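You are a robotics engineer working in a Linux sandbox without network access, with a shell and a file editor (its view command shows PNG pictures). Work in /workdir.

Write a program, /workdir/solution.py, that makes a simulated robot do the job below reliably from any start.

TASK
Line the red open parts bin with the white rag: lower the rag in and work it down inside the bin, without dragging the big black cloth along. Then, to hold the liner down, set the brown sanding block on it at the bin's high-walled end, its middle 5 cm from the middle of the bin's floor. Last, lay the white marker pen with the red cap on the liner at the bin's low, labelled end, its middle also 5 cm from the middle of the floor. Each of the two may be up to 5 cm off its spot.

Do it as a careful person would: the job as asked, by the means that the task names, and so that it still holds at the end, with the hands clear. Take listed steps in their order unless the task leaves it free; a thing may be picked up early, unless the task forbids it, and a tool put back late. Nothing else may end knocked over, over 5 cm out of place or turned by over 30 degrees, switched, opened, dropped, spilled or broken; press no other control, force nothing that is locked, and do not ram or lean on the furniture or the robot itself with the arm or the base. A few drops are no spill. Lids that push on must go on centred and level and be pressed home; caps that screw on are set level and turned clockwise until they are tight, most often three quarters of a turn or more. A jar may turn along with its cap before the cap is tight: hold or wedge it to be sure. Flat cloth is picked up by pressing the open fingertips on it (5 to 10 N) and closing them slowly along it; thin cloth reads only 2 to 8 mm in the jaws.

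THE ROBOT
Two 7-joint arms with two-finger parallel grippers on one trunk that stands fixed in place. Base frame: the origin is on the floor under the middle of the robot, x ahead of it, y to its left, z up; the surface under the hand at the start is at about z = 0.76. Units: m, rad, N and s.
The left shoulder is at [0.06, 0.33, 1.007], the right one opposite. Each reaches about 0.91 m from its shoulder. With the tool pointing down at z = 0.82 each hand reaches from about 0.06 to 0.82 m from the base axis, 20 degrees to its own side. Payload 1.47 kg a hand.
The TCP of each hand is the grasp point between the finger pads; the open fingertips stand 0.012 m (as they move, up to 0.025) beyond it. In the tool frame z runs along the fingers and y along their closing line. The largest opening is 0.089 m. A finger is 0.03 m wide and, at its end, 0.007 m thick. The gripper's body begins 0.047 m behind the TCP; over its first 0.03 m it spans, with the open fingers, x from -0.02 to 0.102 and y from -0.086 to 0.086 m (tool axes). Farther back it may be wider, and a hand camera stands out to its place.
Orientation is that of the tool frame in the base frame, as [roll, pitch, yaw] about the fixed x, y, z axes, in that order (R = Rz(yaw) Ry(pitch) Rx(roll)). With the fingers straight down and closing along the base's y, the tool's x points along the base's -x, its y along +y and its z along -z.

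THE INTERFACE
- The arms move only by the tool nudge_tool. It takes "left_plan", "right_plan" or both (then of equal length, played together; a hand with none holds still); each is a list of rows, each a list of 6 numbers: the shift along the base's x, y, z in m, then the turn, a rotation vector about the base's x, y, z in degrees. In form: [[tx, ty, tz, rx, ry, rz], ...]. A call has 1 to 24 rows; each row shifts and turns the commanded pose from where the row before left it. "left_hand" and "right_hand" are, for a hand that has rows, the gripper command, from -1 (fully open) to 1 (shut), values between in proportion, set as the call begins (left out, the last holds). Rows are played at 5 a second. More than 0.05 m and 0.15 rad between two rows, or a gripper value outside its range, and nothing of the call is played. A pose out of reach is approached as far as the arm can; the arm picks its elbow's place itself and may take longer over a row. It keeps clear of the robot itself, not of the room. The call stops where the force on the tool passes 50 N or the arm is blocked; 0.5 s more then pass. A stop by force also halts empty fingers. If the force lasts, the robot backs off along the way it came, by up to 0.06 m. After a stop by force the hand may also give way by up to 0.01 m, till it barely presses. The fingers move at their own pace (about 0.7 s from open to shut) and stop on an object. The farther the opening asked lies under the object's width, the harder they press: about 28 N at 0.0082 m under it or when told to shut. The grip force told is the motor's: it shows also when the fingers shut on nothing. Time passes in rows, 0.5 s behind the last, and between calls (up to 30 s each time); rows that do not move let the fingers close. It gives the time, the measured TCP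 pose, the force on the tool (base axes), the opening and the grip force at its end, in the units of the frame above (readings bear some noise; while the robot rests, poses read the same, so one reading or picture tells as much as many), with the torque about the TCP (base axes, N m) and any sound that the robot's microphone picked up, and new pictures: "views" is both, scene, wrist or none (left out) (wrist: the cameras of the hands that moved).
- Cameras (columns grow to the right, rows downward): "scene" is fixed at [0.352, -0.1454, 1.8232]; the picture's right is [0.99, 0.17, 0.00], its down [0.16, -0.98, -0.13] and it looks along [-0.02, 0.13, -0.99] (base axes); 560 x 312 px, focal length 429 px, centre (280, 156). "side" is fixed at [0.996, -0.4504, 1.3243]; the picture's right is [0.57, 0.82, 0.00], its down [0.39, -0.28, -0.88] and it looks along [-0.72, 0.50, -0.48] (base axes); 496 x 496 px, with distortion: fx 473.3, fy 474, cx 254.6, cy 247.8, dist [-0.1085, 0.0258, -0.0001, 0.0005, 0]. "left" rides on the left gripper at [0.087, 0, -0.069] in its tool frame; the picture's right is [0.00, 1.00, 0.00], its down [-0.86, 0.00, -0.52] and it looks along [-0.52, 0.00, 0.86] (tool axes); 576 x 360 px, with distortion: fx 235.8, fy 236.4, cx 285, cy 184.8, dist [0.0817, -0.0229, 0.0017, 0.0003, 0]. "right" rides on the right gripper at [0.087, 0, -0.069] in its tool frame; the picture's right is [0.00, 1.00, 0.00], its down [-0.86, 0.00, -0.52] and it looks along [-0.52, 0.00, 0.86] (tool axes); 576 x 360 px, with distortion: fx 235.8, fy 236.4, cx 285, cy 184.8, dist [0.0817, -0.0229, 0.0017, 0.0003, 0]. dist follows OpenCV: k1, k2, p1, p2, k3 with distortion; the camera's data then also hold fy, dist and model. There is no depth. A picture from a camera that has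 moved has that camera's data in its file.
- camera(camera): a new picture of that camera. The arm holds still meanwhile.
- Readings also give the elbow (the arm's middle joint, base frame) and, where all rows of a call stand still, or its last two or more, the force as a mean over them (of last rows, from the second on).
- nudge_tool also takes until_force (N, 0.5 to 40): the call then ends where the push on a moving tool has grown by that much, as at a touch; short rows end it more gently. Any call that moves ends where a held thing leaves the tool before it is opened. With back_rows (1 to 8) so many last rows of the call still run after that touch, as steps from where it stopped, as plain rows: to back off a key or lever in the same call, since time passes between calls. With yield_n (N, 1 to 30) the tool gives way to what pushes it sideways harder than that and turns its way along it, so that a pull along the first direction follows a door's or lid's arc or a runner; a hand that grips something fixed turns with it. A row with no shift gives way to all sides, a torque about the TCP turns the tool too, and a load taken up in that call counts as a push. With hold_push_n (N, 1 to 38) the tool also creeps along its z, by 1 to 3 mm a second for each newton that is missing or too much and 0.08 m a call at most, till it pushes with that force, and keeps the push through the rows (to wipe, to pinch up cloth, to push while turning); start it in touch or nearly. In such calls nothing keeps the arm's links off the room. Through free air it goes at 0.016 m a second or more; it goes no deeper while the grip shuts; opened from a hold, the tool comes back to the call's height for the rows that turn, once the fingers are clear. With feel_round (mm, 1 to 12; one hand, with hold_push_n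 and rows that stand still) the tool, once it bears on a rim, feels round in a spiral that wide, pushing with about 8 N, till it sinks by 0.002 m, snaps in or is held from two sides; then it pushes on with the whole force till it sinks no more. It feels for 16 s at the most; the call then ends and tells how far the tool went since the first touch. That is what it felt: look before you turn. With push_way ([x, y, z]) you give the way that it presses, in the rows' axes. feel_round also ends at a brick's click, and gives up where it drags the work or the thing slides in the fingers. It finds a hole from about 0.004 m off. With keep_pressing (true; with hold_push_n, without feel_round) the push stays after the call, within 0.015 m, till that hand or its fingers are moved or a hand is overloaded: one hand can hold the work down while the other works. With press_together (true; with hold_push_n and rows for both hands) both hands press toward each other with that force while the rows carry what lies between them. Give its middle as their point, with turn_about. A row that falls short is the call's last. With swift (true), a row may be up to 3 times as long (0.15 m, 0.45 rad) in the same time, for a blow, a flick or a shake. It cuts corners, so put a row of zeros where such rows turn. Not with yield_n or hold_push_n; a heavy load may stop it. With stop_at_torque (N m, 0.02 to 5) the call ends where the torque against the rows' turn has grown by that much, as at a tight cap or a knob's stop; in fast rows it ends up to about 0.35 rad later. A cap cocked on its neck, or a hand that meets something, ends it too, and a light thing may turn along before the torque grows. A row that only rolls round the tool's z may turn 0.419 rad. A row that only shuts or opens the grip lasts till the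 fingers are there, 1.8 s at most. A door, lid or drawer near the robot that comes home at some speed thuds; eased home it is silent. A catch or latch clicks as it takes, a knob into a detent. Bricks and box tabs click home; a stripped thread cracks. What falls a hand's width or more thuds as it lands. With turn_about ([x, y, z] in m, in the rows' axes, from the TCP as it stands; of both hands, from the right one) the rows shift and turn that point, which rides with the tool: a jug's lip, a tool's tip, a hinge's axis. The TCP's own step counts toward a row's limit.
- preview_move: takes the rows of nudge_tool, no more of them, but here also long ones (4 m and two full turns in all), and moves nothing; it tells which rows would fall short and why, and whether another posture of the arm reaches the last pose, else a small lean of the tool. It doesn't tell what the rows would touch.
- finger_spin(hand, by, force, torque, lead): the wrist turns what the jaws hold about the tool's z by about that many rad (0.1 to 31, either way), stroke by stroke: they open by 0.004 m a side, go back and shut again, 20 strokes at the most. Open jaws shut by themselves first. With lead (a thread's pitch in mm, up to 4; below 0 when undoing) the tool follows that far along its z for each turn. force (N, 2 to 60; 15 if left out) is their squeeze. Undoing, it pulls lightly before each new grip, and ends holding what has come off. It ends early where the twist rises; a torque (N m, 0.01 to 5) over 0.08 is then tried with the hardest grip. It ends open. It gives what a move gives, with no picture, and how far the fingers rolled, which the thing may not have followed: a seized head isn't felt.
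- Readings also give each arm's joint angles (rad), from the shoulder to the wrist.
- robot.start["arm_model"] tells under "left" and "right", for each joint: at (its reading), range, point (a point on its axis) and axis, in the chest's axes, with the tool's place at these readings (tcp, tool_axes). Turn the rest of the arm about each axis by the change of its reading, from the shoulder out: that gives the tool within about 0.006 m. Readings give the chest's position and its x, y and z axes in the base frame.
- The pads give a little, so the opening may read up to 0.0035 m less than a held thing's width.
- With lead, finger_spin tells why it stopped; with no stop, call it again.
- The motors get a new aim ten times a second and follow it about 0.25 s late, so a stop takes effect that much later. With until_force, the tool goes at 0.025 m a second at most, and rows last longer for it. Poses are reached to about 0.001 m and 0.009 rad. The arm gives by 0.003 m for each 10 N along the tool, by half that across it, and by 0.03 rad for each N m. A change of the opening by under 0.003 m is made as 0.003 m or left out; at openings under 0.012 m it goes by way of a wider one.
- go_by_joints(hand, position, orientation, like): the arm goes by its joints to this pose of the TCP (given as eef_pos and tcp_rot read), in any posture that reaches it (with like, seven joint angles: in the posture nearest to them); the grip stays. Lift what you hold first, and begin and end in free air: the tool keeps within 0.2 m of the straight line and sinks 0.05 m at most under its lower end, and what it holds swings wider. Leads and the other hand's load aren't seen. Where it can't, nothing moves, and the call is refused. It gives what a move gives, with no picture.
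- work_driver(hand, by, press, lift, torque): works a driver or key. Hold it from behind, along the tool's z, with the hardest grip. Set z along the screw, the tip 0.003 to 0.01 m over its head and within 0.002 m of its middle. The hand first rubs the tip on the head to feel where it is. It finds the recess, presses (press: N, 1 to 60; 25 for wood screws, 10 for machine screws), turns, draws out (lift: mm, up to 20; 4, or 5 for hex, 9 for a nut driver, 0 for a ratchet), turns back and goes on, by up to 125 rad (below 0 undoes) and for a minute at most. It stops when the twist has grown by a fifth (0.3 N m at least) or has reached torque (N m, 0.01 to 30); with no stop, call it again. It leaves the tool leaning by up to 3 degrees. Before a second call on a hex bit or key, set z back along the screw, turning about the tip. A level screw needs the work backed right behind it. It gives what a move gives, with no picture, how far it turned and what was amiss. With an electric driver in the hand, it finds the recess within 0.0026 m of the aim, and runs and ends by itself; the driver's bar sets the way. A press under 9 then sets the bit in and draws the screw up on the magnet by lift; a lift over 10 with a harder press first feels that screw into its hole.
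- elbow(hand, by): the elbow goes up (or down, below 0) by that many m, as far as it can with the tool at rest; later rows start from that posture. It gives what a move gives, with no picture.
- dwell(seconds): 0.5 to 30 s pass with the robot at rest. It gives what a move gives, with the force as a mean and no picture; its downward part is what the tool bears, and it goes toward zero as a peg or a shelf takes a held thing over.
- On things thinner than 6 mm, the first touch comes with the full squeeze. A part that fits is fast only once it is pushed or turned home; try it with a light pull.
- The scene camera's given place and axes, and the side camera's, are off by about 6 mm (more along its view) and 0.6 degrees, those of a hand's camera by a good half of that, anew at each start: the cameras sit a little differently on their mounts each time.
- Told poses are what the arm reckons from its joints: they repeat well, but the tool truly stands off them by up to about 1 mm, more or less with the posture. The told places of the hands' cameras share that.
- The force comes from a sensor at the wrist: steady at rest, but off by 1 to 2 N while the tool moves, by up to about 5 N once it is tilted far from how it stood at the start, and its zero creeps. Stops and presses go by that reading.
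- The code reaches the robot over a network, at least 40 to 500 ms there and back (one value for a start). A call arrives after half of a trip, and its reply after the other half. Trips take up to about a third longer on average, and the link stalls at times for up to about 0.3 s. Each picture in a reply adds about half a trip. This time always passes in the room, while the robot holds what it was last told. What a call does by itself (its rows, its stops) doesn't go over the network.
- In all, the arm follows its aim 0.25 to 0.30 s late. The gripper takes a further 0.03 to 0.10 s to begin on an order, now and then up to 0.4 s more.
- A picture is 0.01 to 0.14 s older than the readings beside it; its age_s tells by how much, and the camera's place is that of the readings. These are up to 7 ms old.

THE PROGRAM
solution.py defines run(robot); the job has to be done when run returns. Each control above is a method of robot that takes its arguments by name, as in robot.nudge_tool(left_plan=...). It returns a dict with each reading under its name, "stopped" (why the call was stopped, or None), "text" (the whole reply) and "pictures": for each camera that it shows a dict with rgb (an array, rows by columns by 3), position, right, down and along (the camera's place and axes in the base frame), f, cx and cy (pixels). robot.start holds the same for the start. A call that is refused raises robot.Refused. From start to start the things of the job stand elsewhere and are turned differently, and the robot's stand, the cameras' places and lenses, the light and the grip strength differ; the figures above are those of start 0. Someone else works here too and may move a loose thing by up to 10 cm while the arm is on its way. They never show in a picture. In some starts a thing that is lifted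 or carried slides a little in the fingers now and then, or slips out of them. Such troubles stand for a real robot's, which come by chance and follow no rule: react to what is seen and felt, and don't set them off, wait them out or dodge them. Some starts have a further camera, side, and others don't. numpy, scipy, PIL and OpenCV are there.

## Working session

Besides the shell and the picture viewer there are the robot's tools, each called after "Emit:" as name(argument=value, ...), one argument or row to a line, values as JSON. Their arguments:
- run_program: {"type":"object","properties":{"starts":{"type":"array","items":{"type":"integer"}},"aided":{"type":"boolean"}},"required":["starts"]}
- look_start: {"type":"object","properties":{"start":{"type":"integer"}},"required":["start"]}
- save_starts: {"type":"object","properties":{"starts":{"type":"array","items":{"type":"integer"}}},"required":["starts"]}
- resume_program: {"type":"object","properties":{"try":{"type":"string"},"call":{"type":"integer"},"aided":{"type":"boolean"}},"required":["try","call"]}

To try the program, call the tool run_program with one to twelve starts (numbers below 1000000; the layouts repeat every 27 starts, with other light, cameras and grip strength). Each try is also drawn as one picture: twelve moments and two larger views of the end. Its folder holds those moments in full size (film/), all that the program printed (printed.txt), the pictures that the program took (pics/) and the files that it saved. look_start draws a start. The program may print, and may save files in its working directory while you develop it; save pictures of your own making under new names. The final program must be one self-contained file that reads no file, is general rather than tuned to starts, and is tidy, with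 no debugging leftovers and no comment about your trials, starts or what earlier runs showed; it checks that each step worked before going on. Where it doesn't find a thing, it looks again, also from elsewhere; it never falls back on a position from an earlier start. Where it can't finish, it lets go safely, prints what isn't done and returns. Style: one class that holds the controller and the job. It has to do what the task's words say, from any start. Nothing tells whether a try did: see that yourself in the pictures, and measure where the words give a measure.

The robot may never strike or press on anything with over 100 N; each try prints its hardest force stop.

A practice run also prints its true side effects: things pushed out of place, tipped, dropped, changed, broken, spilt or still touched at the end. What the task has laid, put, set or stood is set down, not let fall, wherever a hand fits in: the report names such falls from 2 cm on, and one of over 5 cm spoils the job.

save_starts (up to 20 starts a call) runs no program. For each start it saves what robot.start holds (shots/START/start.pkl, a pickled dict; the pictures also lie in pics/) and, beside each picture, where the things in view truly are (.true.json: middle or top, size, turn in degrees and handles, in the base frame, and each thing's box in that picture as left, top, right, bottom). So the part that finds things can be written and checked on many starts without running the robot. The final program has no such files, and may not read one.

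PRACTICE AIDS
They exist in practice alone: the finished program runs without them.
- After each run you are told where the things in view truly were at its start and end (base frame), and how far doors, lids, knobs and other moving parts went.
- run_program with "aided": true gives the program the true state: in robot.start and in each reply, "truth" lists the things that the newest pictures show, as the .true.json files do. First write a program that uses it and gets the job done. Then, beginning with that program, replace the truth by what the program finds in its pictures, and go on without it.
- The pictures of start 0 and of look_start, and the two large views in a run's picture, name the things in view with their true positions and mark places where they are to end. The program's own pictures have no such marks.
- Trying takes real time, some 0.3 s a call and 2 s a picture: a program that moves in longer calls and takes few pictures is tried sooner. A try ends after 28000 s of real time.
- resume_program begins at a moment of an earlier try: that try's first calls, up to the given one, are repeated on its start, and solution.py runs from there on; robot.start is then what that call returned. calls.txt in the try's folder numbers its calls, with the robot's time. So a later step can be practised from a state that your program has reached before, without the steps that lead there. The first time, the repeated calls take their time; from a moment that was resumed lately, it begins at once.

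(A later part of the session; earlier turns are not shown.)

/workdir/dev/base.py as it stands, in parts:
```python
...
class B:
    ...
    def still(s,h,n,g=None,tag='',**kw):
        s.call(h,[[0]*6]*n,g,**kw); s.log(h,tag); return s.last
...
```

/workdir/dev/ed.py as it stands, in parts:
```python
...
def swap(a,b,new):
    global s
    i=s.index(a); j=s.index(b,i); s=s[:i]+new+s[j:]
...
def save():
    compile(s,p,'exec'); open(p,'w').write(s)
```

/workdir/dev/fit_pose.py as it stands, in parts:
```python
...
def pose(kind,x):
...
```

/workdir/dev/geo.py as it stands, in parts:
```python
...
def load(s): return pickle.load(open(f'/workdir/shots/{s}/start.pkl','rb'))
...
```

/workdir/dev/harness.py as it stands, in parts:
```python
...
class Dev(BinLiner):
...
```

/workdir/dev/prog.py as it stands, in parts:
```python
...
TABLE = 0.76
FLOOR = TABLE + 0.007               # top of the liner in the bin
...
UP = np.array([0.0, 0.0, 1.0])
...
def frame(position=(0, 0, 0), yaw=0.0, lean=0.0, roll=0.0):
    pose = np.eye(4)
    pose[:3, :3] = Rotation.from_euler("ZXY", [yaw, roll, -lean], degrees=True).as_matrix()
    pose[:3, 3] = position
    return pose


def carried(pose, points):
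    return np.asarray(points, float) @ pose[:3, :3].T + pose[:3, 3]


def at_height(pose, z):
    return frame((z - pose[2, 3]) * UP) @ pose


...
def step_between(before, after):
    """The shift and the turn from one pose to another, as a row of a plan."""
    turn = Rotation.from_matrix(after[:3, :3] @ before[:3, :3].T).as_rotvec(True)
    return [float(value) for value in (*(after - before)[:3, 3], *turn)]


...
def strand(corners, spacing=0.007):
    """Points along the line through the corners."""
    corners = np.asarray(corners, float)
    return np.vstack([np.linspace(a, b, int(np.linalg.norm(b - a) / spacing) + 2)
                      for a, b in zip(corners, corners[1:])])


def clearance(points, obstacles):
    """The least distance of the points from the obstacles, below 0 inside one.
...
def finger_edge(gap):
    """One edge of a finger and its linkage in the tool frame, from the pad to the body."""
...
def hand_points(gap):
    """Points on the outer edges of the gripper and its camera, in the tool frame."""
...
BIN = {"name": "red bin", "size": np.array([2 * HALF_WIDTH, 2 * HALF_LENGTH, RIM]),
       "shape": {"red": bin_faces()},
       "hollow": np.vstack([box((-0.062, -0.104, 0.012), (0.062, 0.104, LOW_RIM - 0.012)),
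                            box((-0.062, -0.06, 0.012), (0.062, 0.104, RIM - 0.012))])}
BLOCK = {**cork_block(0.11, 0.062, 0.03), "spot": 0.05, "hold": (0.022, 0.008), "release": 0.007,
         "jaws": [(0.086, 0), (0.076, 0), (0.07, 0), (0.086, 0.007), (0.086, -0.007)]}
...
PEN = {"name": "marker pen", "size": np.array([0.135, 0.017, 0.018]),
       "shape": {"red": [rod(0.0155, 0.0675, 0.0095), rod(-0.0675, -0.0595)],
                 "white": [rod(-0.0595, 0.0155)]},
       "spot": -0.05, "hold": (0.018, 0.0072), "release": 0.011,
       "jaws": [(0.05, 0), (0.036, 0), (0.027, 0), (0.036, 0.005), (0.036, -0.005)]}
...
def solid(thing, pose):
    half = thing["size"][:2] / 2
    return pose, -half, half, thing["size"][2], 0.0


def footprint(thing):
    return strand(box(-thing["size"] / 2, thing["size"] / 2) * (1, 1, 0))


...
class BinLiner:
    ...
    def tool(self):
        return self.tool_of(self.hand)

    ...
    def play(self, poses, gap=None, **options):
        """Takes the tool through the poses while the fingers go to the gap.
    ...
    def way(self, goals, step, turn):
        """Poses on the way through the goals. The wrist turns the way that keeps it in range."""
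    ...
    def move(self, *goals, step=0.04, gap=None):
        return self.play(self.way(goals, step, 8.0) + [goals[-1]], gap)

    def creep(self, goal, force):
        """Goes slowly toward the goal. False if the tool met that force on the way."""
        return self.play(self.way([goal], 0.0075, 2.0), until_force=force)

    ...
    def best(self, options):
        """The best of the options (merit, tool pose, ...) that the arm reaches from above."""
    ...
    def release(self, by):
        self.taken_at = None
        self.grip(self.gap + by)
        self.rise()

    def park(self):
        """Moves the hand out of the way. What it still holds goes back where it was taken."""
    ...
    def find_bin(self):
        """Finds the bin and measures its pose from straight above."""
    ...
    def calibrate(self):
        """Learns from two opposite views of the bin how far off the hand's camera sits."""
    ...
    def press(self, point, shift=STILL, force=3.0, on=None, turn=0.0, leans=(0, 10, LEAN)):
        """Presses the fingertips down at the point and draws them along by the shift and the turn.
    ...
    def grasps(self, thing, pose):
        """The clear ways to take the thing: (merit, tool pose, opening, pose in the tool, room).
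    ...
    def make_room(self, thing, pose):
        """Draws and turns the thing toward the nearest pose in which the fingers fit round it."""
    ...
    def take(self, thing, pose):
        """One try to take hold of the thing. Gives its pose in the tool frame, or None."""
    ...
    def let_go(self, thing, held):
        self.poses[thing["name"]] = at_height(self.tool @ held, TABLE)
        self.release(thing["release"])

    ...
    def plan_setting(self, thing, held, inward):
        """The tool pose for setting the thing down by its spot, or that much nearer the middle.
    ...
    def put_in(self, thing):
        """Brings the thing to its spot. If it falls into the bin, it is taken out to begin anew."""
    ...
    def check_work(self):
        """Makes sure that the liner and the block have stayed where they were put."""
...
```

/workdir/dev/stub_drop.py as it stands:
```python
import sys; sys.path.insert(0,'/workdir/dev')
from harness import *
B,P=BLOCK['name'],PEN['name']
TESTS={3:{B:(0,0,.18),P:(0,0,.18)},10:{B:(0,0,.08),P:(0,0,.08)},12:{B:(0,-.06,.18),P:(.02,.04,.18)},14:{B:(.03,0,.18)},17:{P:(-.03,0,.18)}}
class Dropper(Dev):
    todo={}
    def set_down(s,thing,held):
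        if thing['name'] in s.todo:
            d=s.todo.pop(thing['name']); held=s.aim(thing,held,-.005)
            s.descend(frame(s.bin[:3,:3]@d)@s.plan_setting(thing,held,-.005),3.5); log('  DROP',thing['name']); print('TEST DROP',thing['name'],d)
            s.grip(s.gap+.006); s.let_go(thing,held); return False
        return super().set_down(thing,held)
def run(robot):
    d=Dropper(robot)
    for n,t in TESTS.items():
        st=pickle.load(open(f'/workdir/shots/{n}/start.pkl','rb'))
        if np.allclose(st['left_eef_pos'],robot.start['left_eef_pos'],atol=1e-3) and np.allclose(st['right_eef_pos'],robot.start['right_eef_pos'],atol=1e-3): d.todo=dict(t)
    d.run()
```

```bash
cd /workdir; cat > /tmp/e3.py <<'EOF'
import sys; sys.path.insert(0,'dev'); import ed
ed.rep('''"""Points on the outer edges of the gripper and its camera, in the tool frame."""''','''"""Points on the outside of the gripper and its camera, in the tool frame."""''')
ed.rep('''    quarter = np.vstack([strand(finger_edge(gap)), strand(body)])
    half = np.vstack([quarter, quarter * (-1, 1, 1), strand(camera), strand(housing)])
''','''    edge = np.vstack([strand(finger_edge(gap)), strand(body)])
    flank = [edge * (share, 1, 1) for share in (-1, -0.5, 0, 0.5, 1)]
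    faces = [strand(body[1:]) * (side, share, 1) for side in (-1, 1) for share in (0.2, 0.5, 0.75)]
    half = np.vstack([*flank, *faces, strand(camera), strand(housing)])
''')
ed.save()
EOF
python3 /tmp/e3.py; python3 /tmp/t_corner.py; cat > /tmp/t_cmp.py <<'EOF'
import sys,time; sys.path.insert(0,'/workdir/dev')
import numpy as np, pickle, glob, json, prog, prog_v5
def plans(M,bin_,blk,pen):
    out=[]
    class R: start={h+k:v for h in('left','right') for k,v in (('_eef_pos',[.4,0,1]),('_tcp_rot',[np.pi,0,0]))}
    class J(M.BinLiner):
        def reaches(s,g): return True
    j=J(R); j.state=dict(R.start); j.poses={M.BIN['name']:bin_,M.BLOCK['name']:blk,M.PEN['name']:pen}
    for th,hand in ((M.BLOCK,'right'),(M.PEN,'left')):
        j.hand=hand; g=j.best(j.grasps(th,j.poses[th['name']]))
        if g is None: out+=[None,None]; continue
        j.state[hand+'_finger_gap']=th['size'][1]; T=j.plan_setting(th,g[3],-.005); out+=[g[1],T]
        j.poses[th['name']]=T@g[3]
    return out
n=0; tt=[0,0]
for s in range(27):
    T={}
    for f in glob.glob(f'shots/{s}/**/*.true.json',recursive=True):
        d=json.load(open(f)); d=d if isinstance(d,list) else next(v for v in d.values() if isinstance(v,list))
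        for t in d: T[t['name']]=t
    try: P=[prog.frame((*T[k]['centre'][:2],.76),T[k]['yaw']) for k in ('red parts bin','sanding block','marker pen')]
    except KeyError as e: print(s,'missing',e); continue
    r=[]
    for i,M in enumerate((prog_v5,prog)): t=time.time(); r.append(plans(M,*P)); tt[i]+=time.time()-t
    for k,(a,b) in enumerate(zip(*r)):
        if (a is None)!=(b is None) or a is not None and np.abs(a-b).max()>1e-6: print(s,k,'differs',None if a is None or b is None else np.round(prog.step_between(a,b),3))
    n+=1
print(n,'layouts; time',np.round(tt,1))
EOF
python3 /tmp/t_cmp.py | head -40
```

```text
pen [0.394 0.101 0.76 ] 0
grasps 0
0.6 s
27 layouts; time [14.6 22.2]
```

```bash
cd /workdir; cat > /tmp/e4.py <<'EOF'
import sys; sys.path.insert(0,'dev'); import ed
ed.swap('''        for _, shift, turn in sorted(moves, key=lambda move: -move[0])[:12]:''','''    def take(self''','''        moves.sort(key=lambda move: -move[0])
        for along, (_, shift, turn) in itertools.product((0, 0.28, -0.28), moves[:12]):
            point = thing["size"] * (along, 0, 1)
            if thing is PEN:
                # It rolls half as far as the fingertips go sideways, and has to stay under them.
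                shift = np.array([shift[0], np.clip(2 * shift[1], -0.024, 0.024), 0.0])
                point[1] = -shift[1] / 4
            if self.press(carried(pose, point), pose[:3, :3] @ shift, on=thing, turn=turn):
                return

''')
ed.save()
EOF
python3 /tmp/e4.py; python3 /tmp/t_corner.py; cat > /tmp/t_near.py <<'EOF'
import sys,time,collections; sys.path.insert(0,'/workdir/dev')
import numpy as np, prog, prog_v5
from prog import *
def dense(gap):
    body=np.array([(0.02, 0.0, -0.047), (0.02, 0.05, -0.047), (0.027, 0.05, -0.09), (0.034, 0.04, -0.155)])
    q=np.vstack([strand(finger_edge(gap),.002),strand(body,.002)])
    h=np.vstack([q*(s,1,1) for s in np.linspace(-1,1,21)]); return np.vstack([h,h*(1,-1,1),prog.hand_points(gap)])
B=frame((.4,0,TABLE),-138); rng=np.random.default_rng(1)
def outcome(M,key,P):
    class R: start={'left_eef_pos':[.4,0,1],'left_tcp_rot':[np.pi,0,0]}
    res=['none']; th=getattr(M,key)
    class J(M.BinLiner):
        def reaches(s,g): return True
        def rise(s): return True
        def descend(s,tool,force,beyond=0,gap=None):
            res[0]='press' if clearance(carried(tool,dense(gap)),[solid(BIN,B)])>0 else 'press-bump'; return 1
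    j=J(R); j.poses={BIN['name']:B,th['name']:P}; g=j.best(j.grasps(th,P))
    if g: return 'grasp' if clearance(carried(g[1],dense(g[2])),[solid(BIN,B)])>0 else 'grasp-bump'
    j.make_room(th,P); return res[0]
for key in ('PEN','BLOCK'):
    th=getattr(prog,key); C=collections.Counter(); n=0
    while n<70:
        P=B@frame((*rng.uniform(-.2,.2,2),0),rng.uniform(0,360)); c=clearance(carried(P,footprint(th)),[solid(BIN,B)])
        if not .003<c<.04: continue
        n+=1; C[outcome(prog_v5,key,P),outcome(prog,key,P)]+=1
    print(key,dict(C))
EOF
timeout 550 python3 /tmp/t_near.py
```

```text
pen [0.394 0.101 0.76 ] 0
grasps 0
press [  0.  -0. -35.] gap 0.004 room by model 0.0188 with faces 0.0188 first touch at +0.000
0.7 s
PEN {('grasp', 'grasp'): 47, ('press', 'press'): 20, ('none', 'press'): 3}
BLOCK {('grasp', 'grasp'): 41, ('press', 'press'): 28, ('press-bump', 'press'): 1}
```

```bash
cd /workdir; cp dev/prog.py dev/prog_v6.py; cp dev/stub_drop.py solution.py
```

```text
(no output)
```

Emit:
run_program(
  starts=[125,3,12,14],
  aided=true,
)

```text
start 125: the program ran to its end; ended at 269 s after 137 calls; force stops 0; side effects: none; picture: runs/039_start125/film.png
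truly, at the start (base frame, m): white rag middle [0.728, -0.035, 0.771], its own corners [[0.571, -0.034, 0.762], [0.65, -0.093, 0.761], [0.902, -0.116, 0.761], [0.785, 0.069, 0.761]], 90% lying open; red parts bin middle [0.404, -0.046, 0.822], turned -138.0 degrees; sanding block middle [0.437, -0.279, 0.775], turned -71.0 degrees; reject bin top [0.404, -0.046, 0.764], turned -138.0 degrees; marker pen middle [0.333, 0.122, 0.769], turned 2.0 degrees
truly, at the end (base frame, m): white rag middle [0.441, -0.071, 0.782], its own corners [[0.481, -0.112, 0.79], [0.445, -0.14, 0.816], [0.28, -0.008, 0.789], [0.444, -0.021, 0.801]], 60% lying open; red parts bin middle [0.404, -0.046, 0.823], turned -138.0 degrees; sanding block middle [0.436, -0.074, 0.782], turned 179.0 degrees; reject bin top [0.404, -0.046, 0.764], turned -138.0 degrees; marker pen middle [0.378, -0.007, 0.776], turned -5.0 degrees; sander lever middle [0.63, -0.421, 0.867], turned to -11.0 degrees (shut -11.0, open 1.0)
truly, parts that move: sander lever turns from -11 (shut) to 1 (open) degrees: -11 at the start, -11 to -11 on the way, -11 at the end; sander pad turns from 0 (shut) to 360 (open) degrees: -0 at the start, -0 to -0 on the way, -0 at the end
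The sanding block is set down 0.8 cm from its spot.
The marker pen is set down 1.0 cm from its spot.
The job is done. The liner covers 93 % of the bin's floor.

start 3: the program ran to its end; ended at 386 s after 206 calls; force stops 1, the hardest at 50 N; side effects: sanding block was dropped, not set down; marker was dropped, not set down; sanding block was let fall 17 cm into its place; marker pen was let fall 17 cm into its place; picture: runs/039_start3/film.png
truly, at the start (base frame, m): white rag middle [0.728, -0.035, 0.771], its own corners [[0.571, -0.034, 0.762], [0.65, -0.093, 0.761], [0.902, -0.116, 0.761], [0.785, 0.069, 0.761]], 90% lying open; red parts bin middle [0.394, -0.058, 0.822], turned -79.0 degrees; sanding block middle [0.432, -0.225, 0.775], turned -157.0 degrees; reject bin top [0.394, -0.058, 0.764], turned -79.0 degrees; marker pen middle [0.29, 0.161, 0.769], turned 67.0 degrees
truly, at the end (base frame, m): white rag middle [0.416, -0.049, 0.774], its own corners [[0.459, -0.027, 0.77], [0.502, -0.067, 0.789], [0.303, -0.12, 0.802], [0.359, -0.019, 0.798]], 61% lying open; red parts bin middle [0.394, -0.058, 0.823], turned -79.0 degrees; sanding block middle [0.436, -0.044, 0.784], turned -119.0 degrees; reject bin top [0.394, -0.058, 0.764], turned -79.0 degrees; marker pen middle [0.349, -0.076, 0.776], turned -129.0 degrees; sander lever middle [0.63, -0.421, 0.867], turned to -11.0 degrees (shut -11.0, open 1.0)
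truly, parts that move: sander lever turns from -11 (shut) to 1 (open) degrees: -11 at the start, -11 to -11 on the way, -11 at the end; sander pad turns from 0 (shut) to 360 (open) degrees: -0 at the start, -0 to -0 on the way, -0 at the end
TEST DROP sanding block (0, 0, 0.18)
The sanding block is set down 0.9 cm from its spot.
TEST DROP marker pen (0, 0, 0.18)
The marker pen is set down 1.3 cm from its spot.
The job is done. The liner covers 93 % of the bin's floor.

start 12: the program ran to its end; ended at 479 s after 264 calls; force stops 0; side effects: marker was dropped, not set down; marker pen was let fall 16 cm into its place; picture: runs/039_start12/film.png
truly, at the start (base frame, m): white rag middle [0.728, -0.035, 0.771], its own corners [[0.571, -0.034, 0.762], [0.65, -0.093, 0.761], [0.902, -0.116, 0.761], [0.785, 0.069, 0.761]], 90% lying open; red parts bin middle [0.326, -0.002, 0.822], turned -87.0 degrees; sanding block middle [0.44, -0.198, 0.775], turned 69.0 degrees; reject bin top [0.326, -0.002, 0.764], turned -87.0 degrees; marker pen middle [0.29, 0.186, 0.769], turned -28.0 degrees; sander lever middle [0.63, -0.421, 0.867], turned to -11.0 degrees (shut -11.0, open 1.0)
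truly, at the end (base frame, m): white rag middle [0.353, -0.002, 0.775], its own corners [[0.393, 0.019, 0.775], [0.423, -0.031, 0.802], [0.217, -0.059, 0.814], [0.301, 0.043, 0.784]], 58% lying open; red parts bin middle [0.326, -0.002, 0.822], turned -87.0 degrees; sanding block middle [0.372, 0.007, 0.788], turned -129.0 degrees; reject bin top [0.326, -0.002, 0.764], turned -87.0 degrees; marker pen middle [0.283, -0.015, 0.775], turned -137.0 degrees; sander lever middle [0.63, -0.421, 0.867], turned to -11.0 degrees (shut -11.0, open 1.0)
truly, parts that move: sander lever turns from -11 (shut) to 1 (open) degrees: -11 at the start, -11 to -11 on the way, -11 at the end; sander pad turns from 0 (shut) to 360 (open) degrees: -0 at the start, -0 to -0 on the way, -0 at the end
TEST DROP sanding block (0, -0.06, 0.18)
The sanding block is set down 0.8 cm from its spot.
TEST DROP marker pen (0.02, 0.04, 0.18)
The marker pen is set down 1.4 cm from its spot.
The job is done. The liner covers 93 % of the bin's floor.

start 14: the program ran to its end; ended at 450 s after 201 calls; force stops 0; side effects: sanding block was dropped, not set down; sanding block was let fall 13 cm into its place; picture: runs/039_start14/film.png
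truly, at the start (base frame, m): white rag middle [0.778, 0.015, 0.771], its own corners [[0.621, 0.016, 0.762], [0.7, -0.043, 0.761], [0.952, -0.066, 0.761], [0.835, 0.119, 0.761]], 90% lying open; red parts bin middle [0.452, 0.032, 0.822], turned -71.0 degrees; sanding block middle [0.477, -0.159, 0.775], turned 84.0 degrees; reject bin top [0.452, 0.032, 0.764], turned -71.0 degrees; marker pen middle [0.379, 0.34, 0.769], turned -113.0 degrees
truly, at the end (base frame, m): white rag middle [0.48, 0.027, 0.772], its own corners [[0.424, 0.054, 0.767], [0.495, 0.014, 0.77], [0.36, -0.039, 0.803], [0.482, 0.111, 0.771]], 55% lying open; red parts bin middle [0.452, 0.033, 0.823], turned -71.0 degrees; sanding block middle [0.491, 0.052, 0.786], turned 65.0 degrees; reject bin top [0.452, 0.033, 0.764], turned -71.0 degrees; marker pen middle [0.412, 0.009, 0.776], turned -116.0 degrees
truly, parts that move: sander lever turns from -11 (shut) to 1 (open) degrees: -11 at the start, -11 to -11 on the way, -11 at the end; sander pad turns from 0 (shut) to 360 (open) degrees: -0 at the start, -0 to -0 on the way, -0 at the end
TEST DROP sanding block (0.03, 0, 0.18)
The sanding block is set down 1.0 cm from its spot.
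The marker pen is set down 1.1 cm from its spot.
The job is done. The liner covers 85 % of the bin's floor.
```

```bash
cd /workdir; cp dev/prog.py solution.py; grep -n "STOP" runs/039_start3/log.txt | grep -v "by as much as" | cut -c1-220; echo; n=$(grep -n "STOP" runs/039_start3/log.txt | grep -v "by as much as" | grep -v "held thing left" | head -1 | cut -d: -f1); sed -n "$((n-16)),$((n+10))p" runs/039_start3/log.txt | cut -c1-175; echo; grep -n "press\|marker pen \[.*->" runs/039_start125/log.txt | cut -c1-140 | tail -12
```

```text
209:#137 t=332.5/1210 l n=3 until=3.50 [0.287, 0.154, 0.789] F [0.8, -0.1, 0.1] gap 0.0201 J7 -1.0 STOP row 3 (left hand): the force on the tool passed its limit at 50 N (th

  #127 see marker pen [ 0.345 -0.058  0.767] err [ 2.9  1.6 -3. ] 1.0 tilt 14 [1.   0.77 0.01] sc 1199
  best 4 -0.0058 [58. 20.  0.] tw 111
#128 t=304.1/1129 l n=4 left_=-1.00 [0.35, -0.05, 0.949] F [0.9, -0.2, 0.6] gap 0.0888 J7 2.2 
  #129 see marker pen [ 0.345 -0.056  0.767] err [ 2.9  3.7 -3. ] 0.6 tilt 14 [1.   0.76 0.01] sc 1530
#130 t=305.7/1133 l n=2 left_=0.39 [0.349, -0.048, 0.95] F [0.8, -0.1, 0.3] gap 0.0267 J7 2.2 
#131 t=312.4/1151 l n=20 until=4.00 [0.349, -0.048, 0.8] F [0.7, -0.5, 0.1] gap 0.0267 J7 2.3 
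#132 t=313.7/1163 l n=2 left_=1.00 [0.349, -0.048, 0.8] F [0.6, -0.3, 0.3] gap 0.0201 J7 2.3 
#133 t=316.4/1175 l n=10 [0.349, -0.049, 0.98] F [1.0, 0.0, 0.0] gap 0.0201 J7 2.2 
  truth marker pen [0.342, -0.06, 0.778] 57.0 -> [0.341, -0.06, 0.958] 57.0 13
  best 2 0.0886 [-113.   20.    0.] tw -76
#134 t=322.1/1187 l n=24 [0.29, 0.146, 0.979] F [0.6, -0.5, 0.0] gap 0.0201 J7 -0.9 
  truth marker pen [0.341, -0.06, 0.958] 57.0 -> [0.293, 0.159, 0.958] -107.0 12
#135 t=323.2/1189 l n=2 [0.287, 0.154, 0.98] F [0.9, -0.3, 0.4] gap 0.0201 J7 -1.0 
  truth marker pen [0.293, 0.159, 0.958] -107.0 -> [0.293, 0.167, 0.958] -113.0 13
#136 t=331.1/1207 l n=24 until=3.50 [0.287, 0.154, 0.8] F [0.3, -0.1, 0.2] gap 0.0201 J7 -1.1 
  truth marker pen [0.293, 0.167, 0.958] -113.0 -> [0.292, 0.166, 0.778] -113.0 12
#137 t=332.5/1210 l n=3 until=3.50 [0.287, 0.154, 0.789] F [0.8, -0.1, 0.1] gap 0.0201 J7 -1.0 STOP row 3 (left hand): the force on the tool passed its limit at 50 N (th
  truth marker pen [0.292, 0.166, 0.778] -113.0 -> [0.292, 0.167, 0.769] -113.0 12
#138 t=333.8/1213 l n=2 left_=0.30 [0.287, 0.154, 0.789] F [0.7, -0.2, 0.3] gap 0.0314 J7 -1.0 
#139 t=336.5/1218 l n=10 [0.287, 0.155, 0.95] F [0.6, -0.1, 0.4] gap 0.0314 J7 -1.0 
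#140 t=338.2/1221 l n=4 left_=-1.00 [0.315, 0.223, 1.015] F [0.7, -0.2, 0.2] gap 0.0888 J7 -1.1 
  #141 see marker pen [0.292 0.164 0.76 ] err [ 1.2 -3.3  0. ] -0.3 tilt 18 [1.   0.83 0.02] sc 1200
  best 10 0.0220 [-113.   20.    0.] tw -76
#142 t=340.3/1225 l n=4 left_=-1.00 [0.288, 0.156, 0.95] F [1.1, 0.1, 0.8] gap 0.0888 J7 -1.0 
  #143 see marker pen [0.291 0.163 0.76 ] err [ 0.3 -4.1  0. ] -0.6 tilt 18 [1.   0.78 0.01] sc 1489
#144 t=341.9/1228 l n=2 left_=-0.12 [0.288, 0.153, 0.95] F [0.8, -0.1, 0.8] gap 0.0495 J7 -1.0 
#145 t=349.0/1245 l n=22 until=4.00 [0.288, 0.154, 0.791] F [0.6, 0.5, 0.2] gap 0.0495 J7 -1.1 

18:  press [ 0.699 -0.096  0.764] [-0.002 -0.044  0.   ] 
45:  press [ 0.37  -0.011  0.767] [0 0 0] 
50:  press [ 0.437 -0.085  0.767] [0 0 0] 
148:  truth marker pen [0.333, 0.126, 0.769] 4.0 -> [0.334, 0.126, 0.96] 4.0 11
151:  truth marker pen [0.334, 0.126, 0.96] 4.0 -> [0.375, -0.005, 0.959] -3.0 11
157:  truth marker pen [0.381, -0.008, 0.959] -3.0 -> [0.381, -0.007, 0.784] -3.0 11
159:  truth marker pen [0.381, -0.007, 0.784] -3.0 -> [0.38, -0.008, 0.774] -3.0 12
```

```bash
cd /workdir; cat > /tmp/e5.py <<'EOF'
import sys; sys.path.insert(0,'dev'); import ed
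ed.rep('''    def creep(self, goal, force):
        """Goes slowly toward the goal. False if the tool met that force on the way."""
        return self.play(self.way([goal], 0.0075, 2.0), until_force=force)
''','''    def creep(self, goal, force, step=0.0075):
        """Goes slowly toward the goal. False if the tool met that force on the way."""
        return self.play(self.way([goal], step, 2.0), until_force=force)
''')
ed.rep('''    def reaches(self, goal):
''','''    def touch_down(self, tool):
        """Lowers the load onto the bare table, which doesn't give, so the end is slower still."""
        if self.descend(frame(0.015 * UP) @ tool, 3.5) < 0.003:
            self.creep(frame(-0.012 * UP) @ tool, 3.5, 0.0015)

    def reaches(self, goal):
''')
ed.rep('''            self.descend(self.taken_at, 3.5, 0.01)
            self.release(0.012)
''','''            self.touch_down(self.taken_at)
            self.release(0.012)
''')
ed.rep('''        self.descend(self.taken_at, 3.5, 0.01)
        self.let_go(thing, held)
''','''        self.touch_down(self.taken_at)
        self.let_go(thing, held)
''')
ed.rep('''        self.descend(plan[1], 3.5, 0.015)
        self.let_go(thing, held)
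''','''        self.touch_down(plan[1])
        self.let_go(thing, held)
''')
ed.save()
EOF
python3 /tmp/e5.py; cp dev/prog.py dev/prog_v7.py; cat > dev/stub_res.py <<'EOF'
import sys; sys.path.insert(0,'/workdir/dev')
from harness import *
def run(robot):
    d=Dev(robot); d.hand='left'
    if d.gap<0.03:
        d.taken_at=at_height(d.tool,0.794); d.touch_down(d.taken_at); print('touched down at',d.tool[2,3],d.state['left_contact_force']); d.release(.011); return
    d.poses[BIN['name']]=frame((.404,-.046,TABLE),-138); d.poses[PEN['name']]=frame((.394,.101,TABLE),0)
    d.poses[BLOCK['name']]=frame((.438,-.077,FLOOR),-179)
    d.find_bin(); d.calibrate(); d.put_in(PEN); d.check_work(); d.park()
EOF
cp dev/stub_res.py solution.py; grep -E " 32[23]\.[0-9] s" runs/039_start3/calls.txt; sed -n 120,124p runs/038_start125/calls.txt
```

```text
171 322.1 s nudge_tool
172 323.2 s nudge_tool
120 244.2 s preview_move
121 245.7 s nudge_tool
122 245.9 s camera
123 248.6 s preview_move
124 254.2 s nudge_tool
```

Emit:
resume_program(
  try="039_start3",
  call=172,
  aided=true,
)

```text
start 3: the program ran to its end; ended at 339 s after 4 calls; force stops 0; side effects: sanding block was dropped, not set down; sanding block was let fall 17 cm into its place; picture: runs/040_start3/film.png
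truly, at the start (base frame, m): white rag middle [0.728, -0.035, 0.771], its own corners [[0.571, -0.034, 0.762], [0.65, -0.093, 0.761], [0.902, -0.116, 0.761], [0.785, 0.069, 0.761]], 90% lying open; red parts bin middle [0.394, -0.058, 0.822], turned -79.0 degrees; sanding block middle [0.432, -0.225, 0.775], turned -157.0 degrees; reject bin top [0.394, -0.058, 0.764], turned -79.0 degrees; marker pen middle [0.29, 0.161, 0.769], turned 67.0 degrees
truly, at the end (base frame, m): white rag middle [0.416, -0.047, 0.774], its own corners [[0.459, -0.026, 0.771], [0.504, -0.066, 0.789], [0.304, -0.121, 0.806], [0.359, -0.017, 0.795]], 62% lying open; red parts bin middle [0.394, -0.058, 0.823], turned -79.0 degrees; sanding block middle [0.436, -0.044, 0.785], turned -120.0 degrees; reject bin top [0.394, -0.058, 0.764], turned -79.0 degrees; marker pen middle [0.292, 0.167, 0.769], turned -113.0 degrees; sander lever middle [0.63, -0.421, 0.867], turned to -11.0 degrees (shut -11.0, open 1.0)
truly, parts that move: sander lever turns from -11 (shut) to 1 (open) degrees: -11 at the start, -11 to -11 on the way, -11 at the end; sander pad turns from 0 (shut) to 360 (open) degrees: -0 at the start, -0 to -0 on the way, -0 at the end
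touched down at 0.7887 [0.6, 0.0, 0.7]
```

Emit:
resume_program(
  try="038_start125",
  call=122,
  aided=true,
)

```text
start 125: the program ran to its end; ended at 355 s after 57 calls; force stops 0; side effects: none; picture: runs/041_start125/film.png
truly, at the start (base frame, m): white rag middle [0.728, -0.035, 0.771], its own corners [[0.571, -0.034, 0.762], [0.65, -0.093, 0.761], [0.902, -0.116, 0.761], [0.785, 0.069, 0.761]], 90% lying open; red parts bin middle [0.404, -0.046, 0.822], turned -138.0 degrees; sanding block middle [0.437, -0.279, 0.775], turned -71.0 degrees; reject bin top [0.404, -0.046, 0.764], turned -138.0 degrees; marker pen middle [0.333, 0.122, 0.769], turned 2.0 degrees
truly, at the end (base frame, m): white rag middle [0.428, -0.063, 0.775], its own corners [[0.46, -0.075, 0.771], [0.452, -0.142, 0.796], [0.279, -0.011, 0.817], [0.426, -0.004, 0.819]], 60% lying open; red parts bin middle [0.404, -0.046, 0.823], turned -138.0 degrees; sanding block middle [0.438, -0.077, 0.785], turned -178.0 degrees; reject bin top [0.404, -0.046, 0.764], turned -138.0 degrees; marker pen middle [0.38, -0.006, 0.777], turned 174.0 degrees; sander lever middle [0.63, -0.421, 0.867], turned to -11.0 degrees (shut -11.0, open 1.0)
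truly, parts that move: sander lever turns from -11 (shut) to 1 (open) degrees: -11 at the start, -11 to -11 on the way, -11 at the end; sander pad turns from 0 (shut) to 360 (open) degrees: -0 at the start, -0 to -0 on the way, -0 at the end
The marker pen is set down 1.0 cm from its spot.
The job is done. The liner covers 93 % of the bin's floor.
```

```bash
cd /workdir; cp dev/prog.py solution.py; cut -c1-150 runs/040_start3/log.txt | head -6; grep "press\|STOP\|truth marker" runs/041_start125/log.txt | cut -c1-130 | head -12; python3 - <<'EOF'
import ast,re
s=open('solution.py').read(); t=ast.parse(s)
names=[n.name for n in ast.walk(t) if isinstance(n,(ast.FunctionDef,ast.ClassDef))]+[x.id for n in t.body if isinstance(n,ast.Assign) for g in n.targets for x in ast.walk(g) if isinstance(x,ast.Name)]
print('unused:',[n for n in names if len(re.findall(r'\b'+n+r'\b',s))<2])
print('long lines:',[i+1 for i,l in enumerate(s.split('\n')) if len(l)>100],'lines',s.count('\n'))
print('imports:',[ast.unparse(n) for n in t.body if isinstance(n,(ast.Import,ast.ImportFrom))])
print('suspects:',re.findall(r'\bopen\(|pickle|truth|TODO|debug|imwrite|sleep',s))
EOF
```

```text
#1 t=330.8/14 l n=23 until=3.50 [0.287, 0.154, 0.81] F [0.7, -0.3, 0.3] gap 0.0201 J7 -1.0 
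  truth marker pen [0.293, 0.167, 0.958] -113.0 -> [0.293, 0.166, 0.788] -113.0 13
#2 t=334.6/22 l n=19 until=3.50 [0.287, 0.154, 0.789] F [0.6, 0.0, 0.7] gap 0.0201 J7 -1.0 STOP row 16 (left hand): force by as much as was a
  truth marker pen [0.293, 0.166, 0.788] -113.0 -> [0.292, 0.166, 0.769] -113.0 12
#3 t=336.0/25 l n=2 left_=0.30 [0.287, 0.154, 0.789] F [0.5, -0.1, 0.3] gap 0.0314 J7 -1.0 
#4 t=338.7/29 l n=10 [0.287, 0.154, 0.95] F [0.7, 0.0, 0.6] gap 0.0314 J7 -1.0 
  press [0.394 0.098 0.778] [0.03  0.024 0.   ] 15
  press [0.394 0.098 0.778] [0.018 0.024 0.   ] 15
  press [0.394 0.098 0.778] [0.    0.024 0.   ] 15
  press [0.394 0.098 0.778] [0.03  0.024 0.   ] 0
  press [0.394 0.098 0.778] [0.048 0.024 0.   ] 0
  press [0.394 0.098 0.778] [0.028 0.024 0.   ] 0
  press [0.394 0.098 0.778] [0.    0.024 0.   ] 0
  press [0.394 0.098 0.778] [0.018 0.024 0.   ] 30
  press [0.394 0.098 0.778] [0.    0.024 0.   ] 30
  press [0.394 0.098 0.778] [0.018 0.024 0.   ] 0
  press [0.394 0.098 0.778] [0.048 0.024 0.   ] -15
  press [0.394 0.098 0.778] [0.048 0.024 0.   ] 15
unused: ['__init__']
long lines: [] lines 1255
imports: ['import functools', 'import itertools', 'import cv2', 'import numpy as np', 'from scipy.spatial.transform import Rotation']
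suspects: []
```

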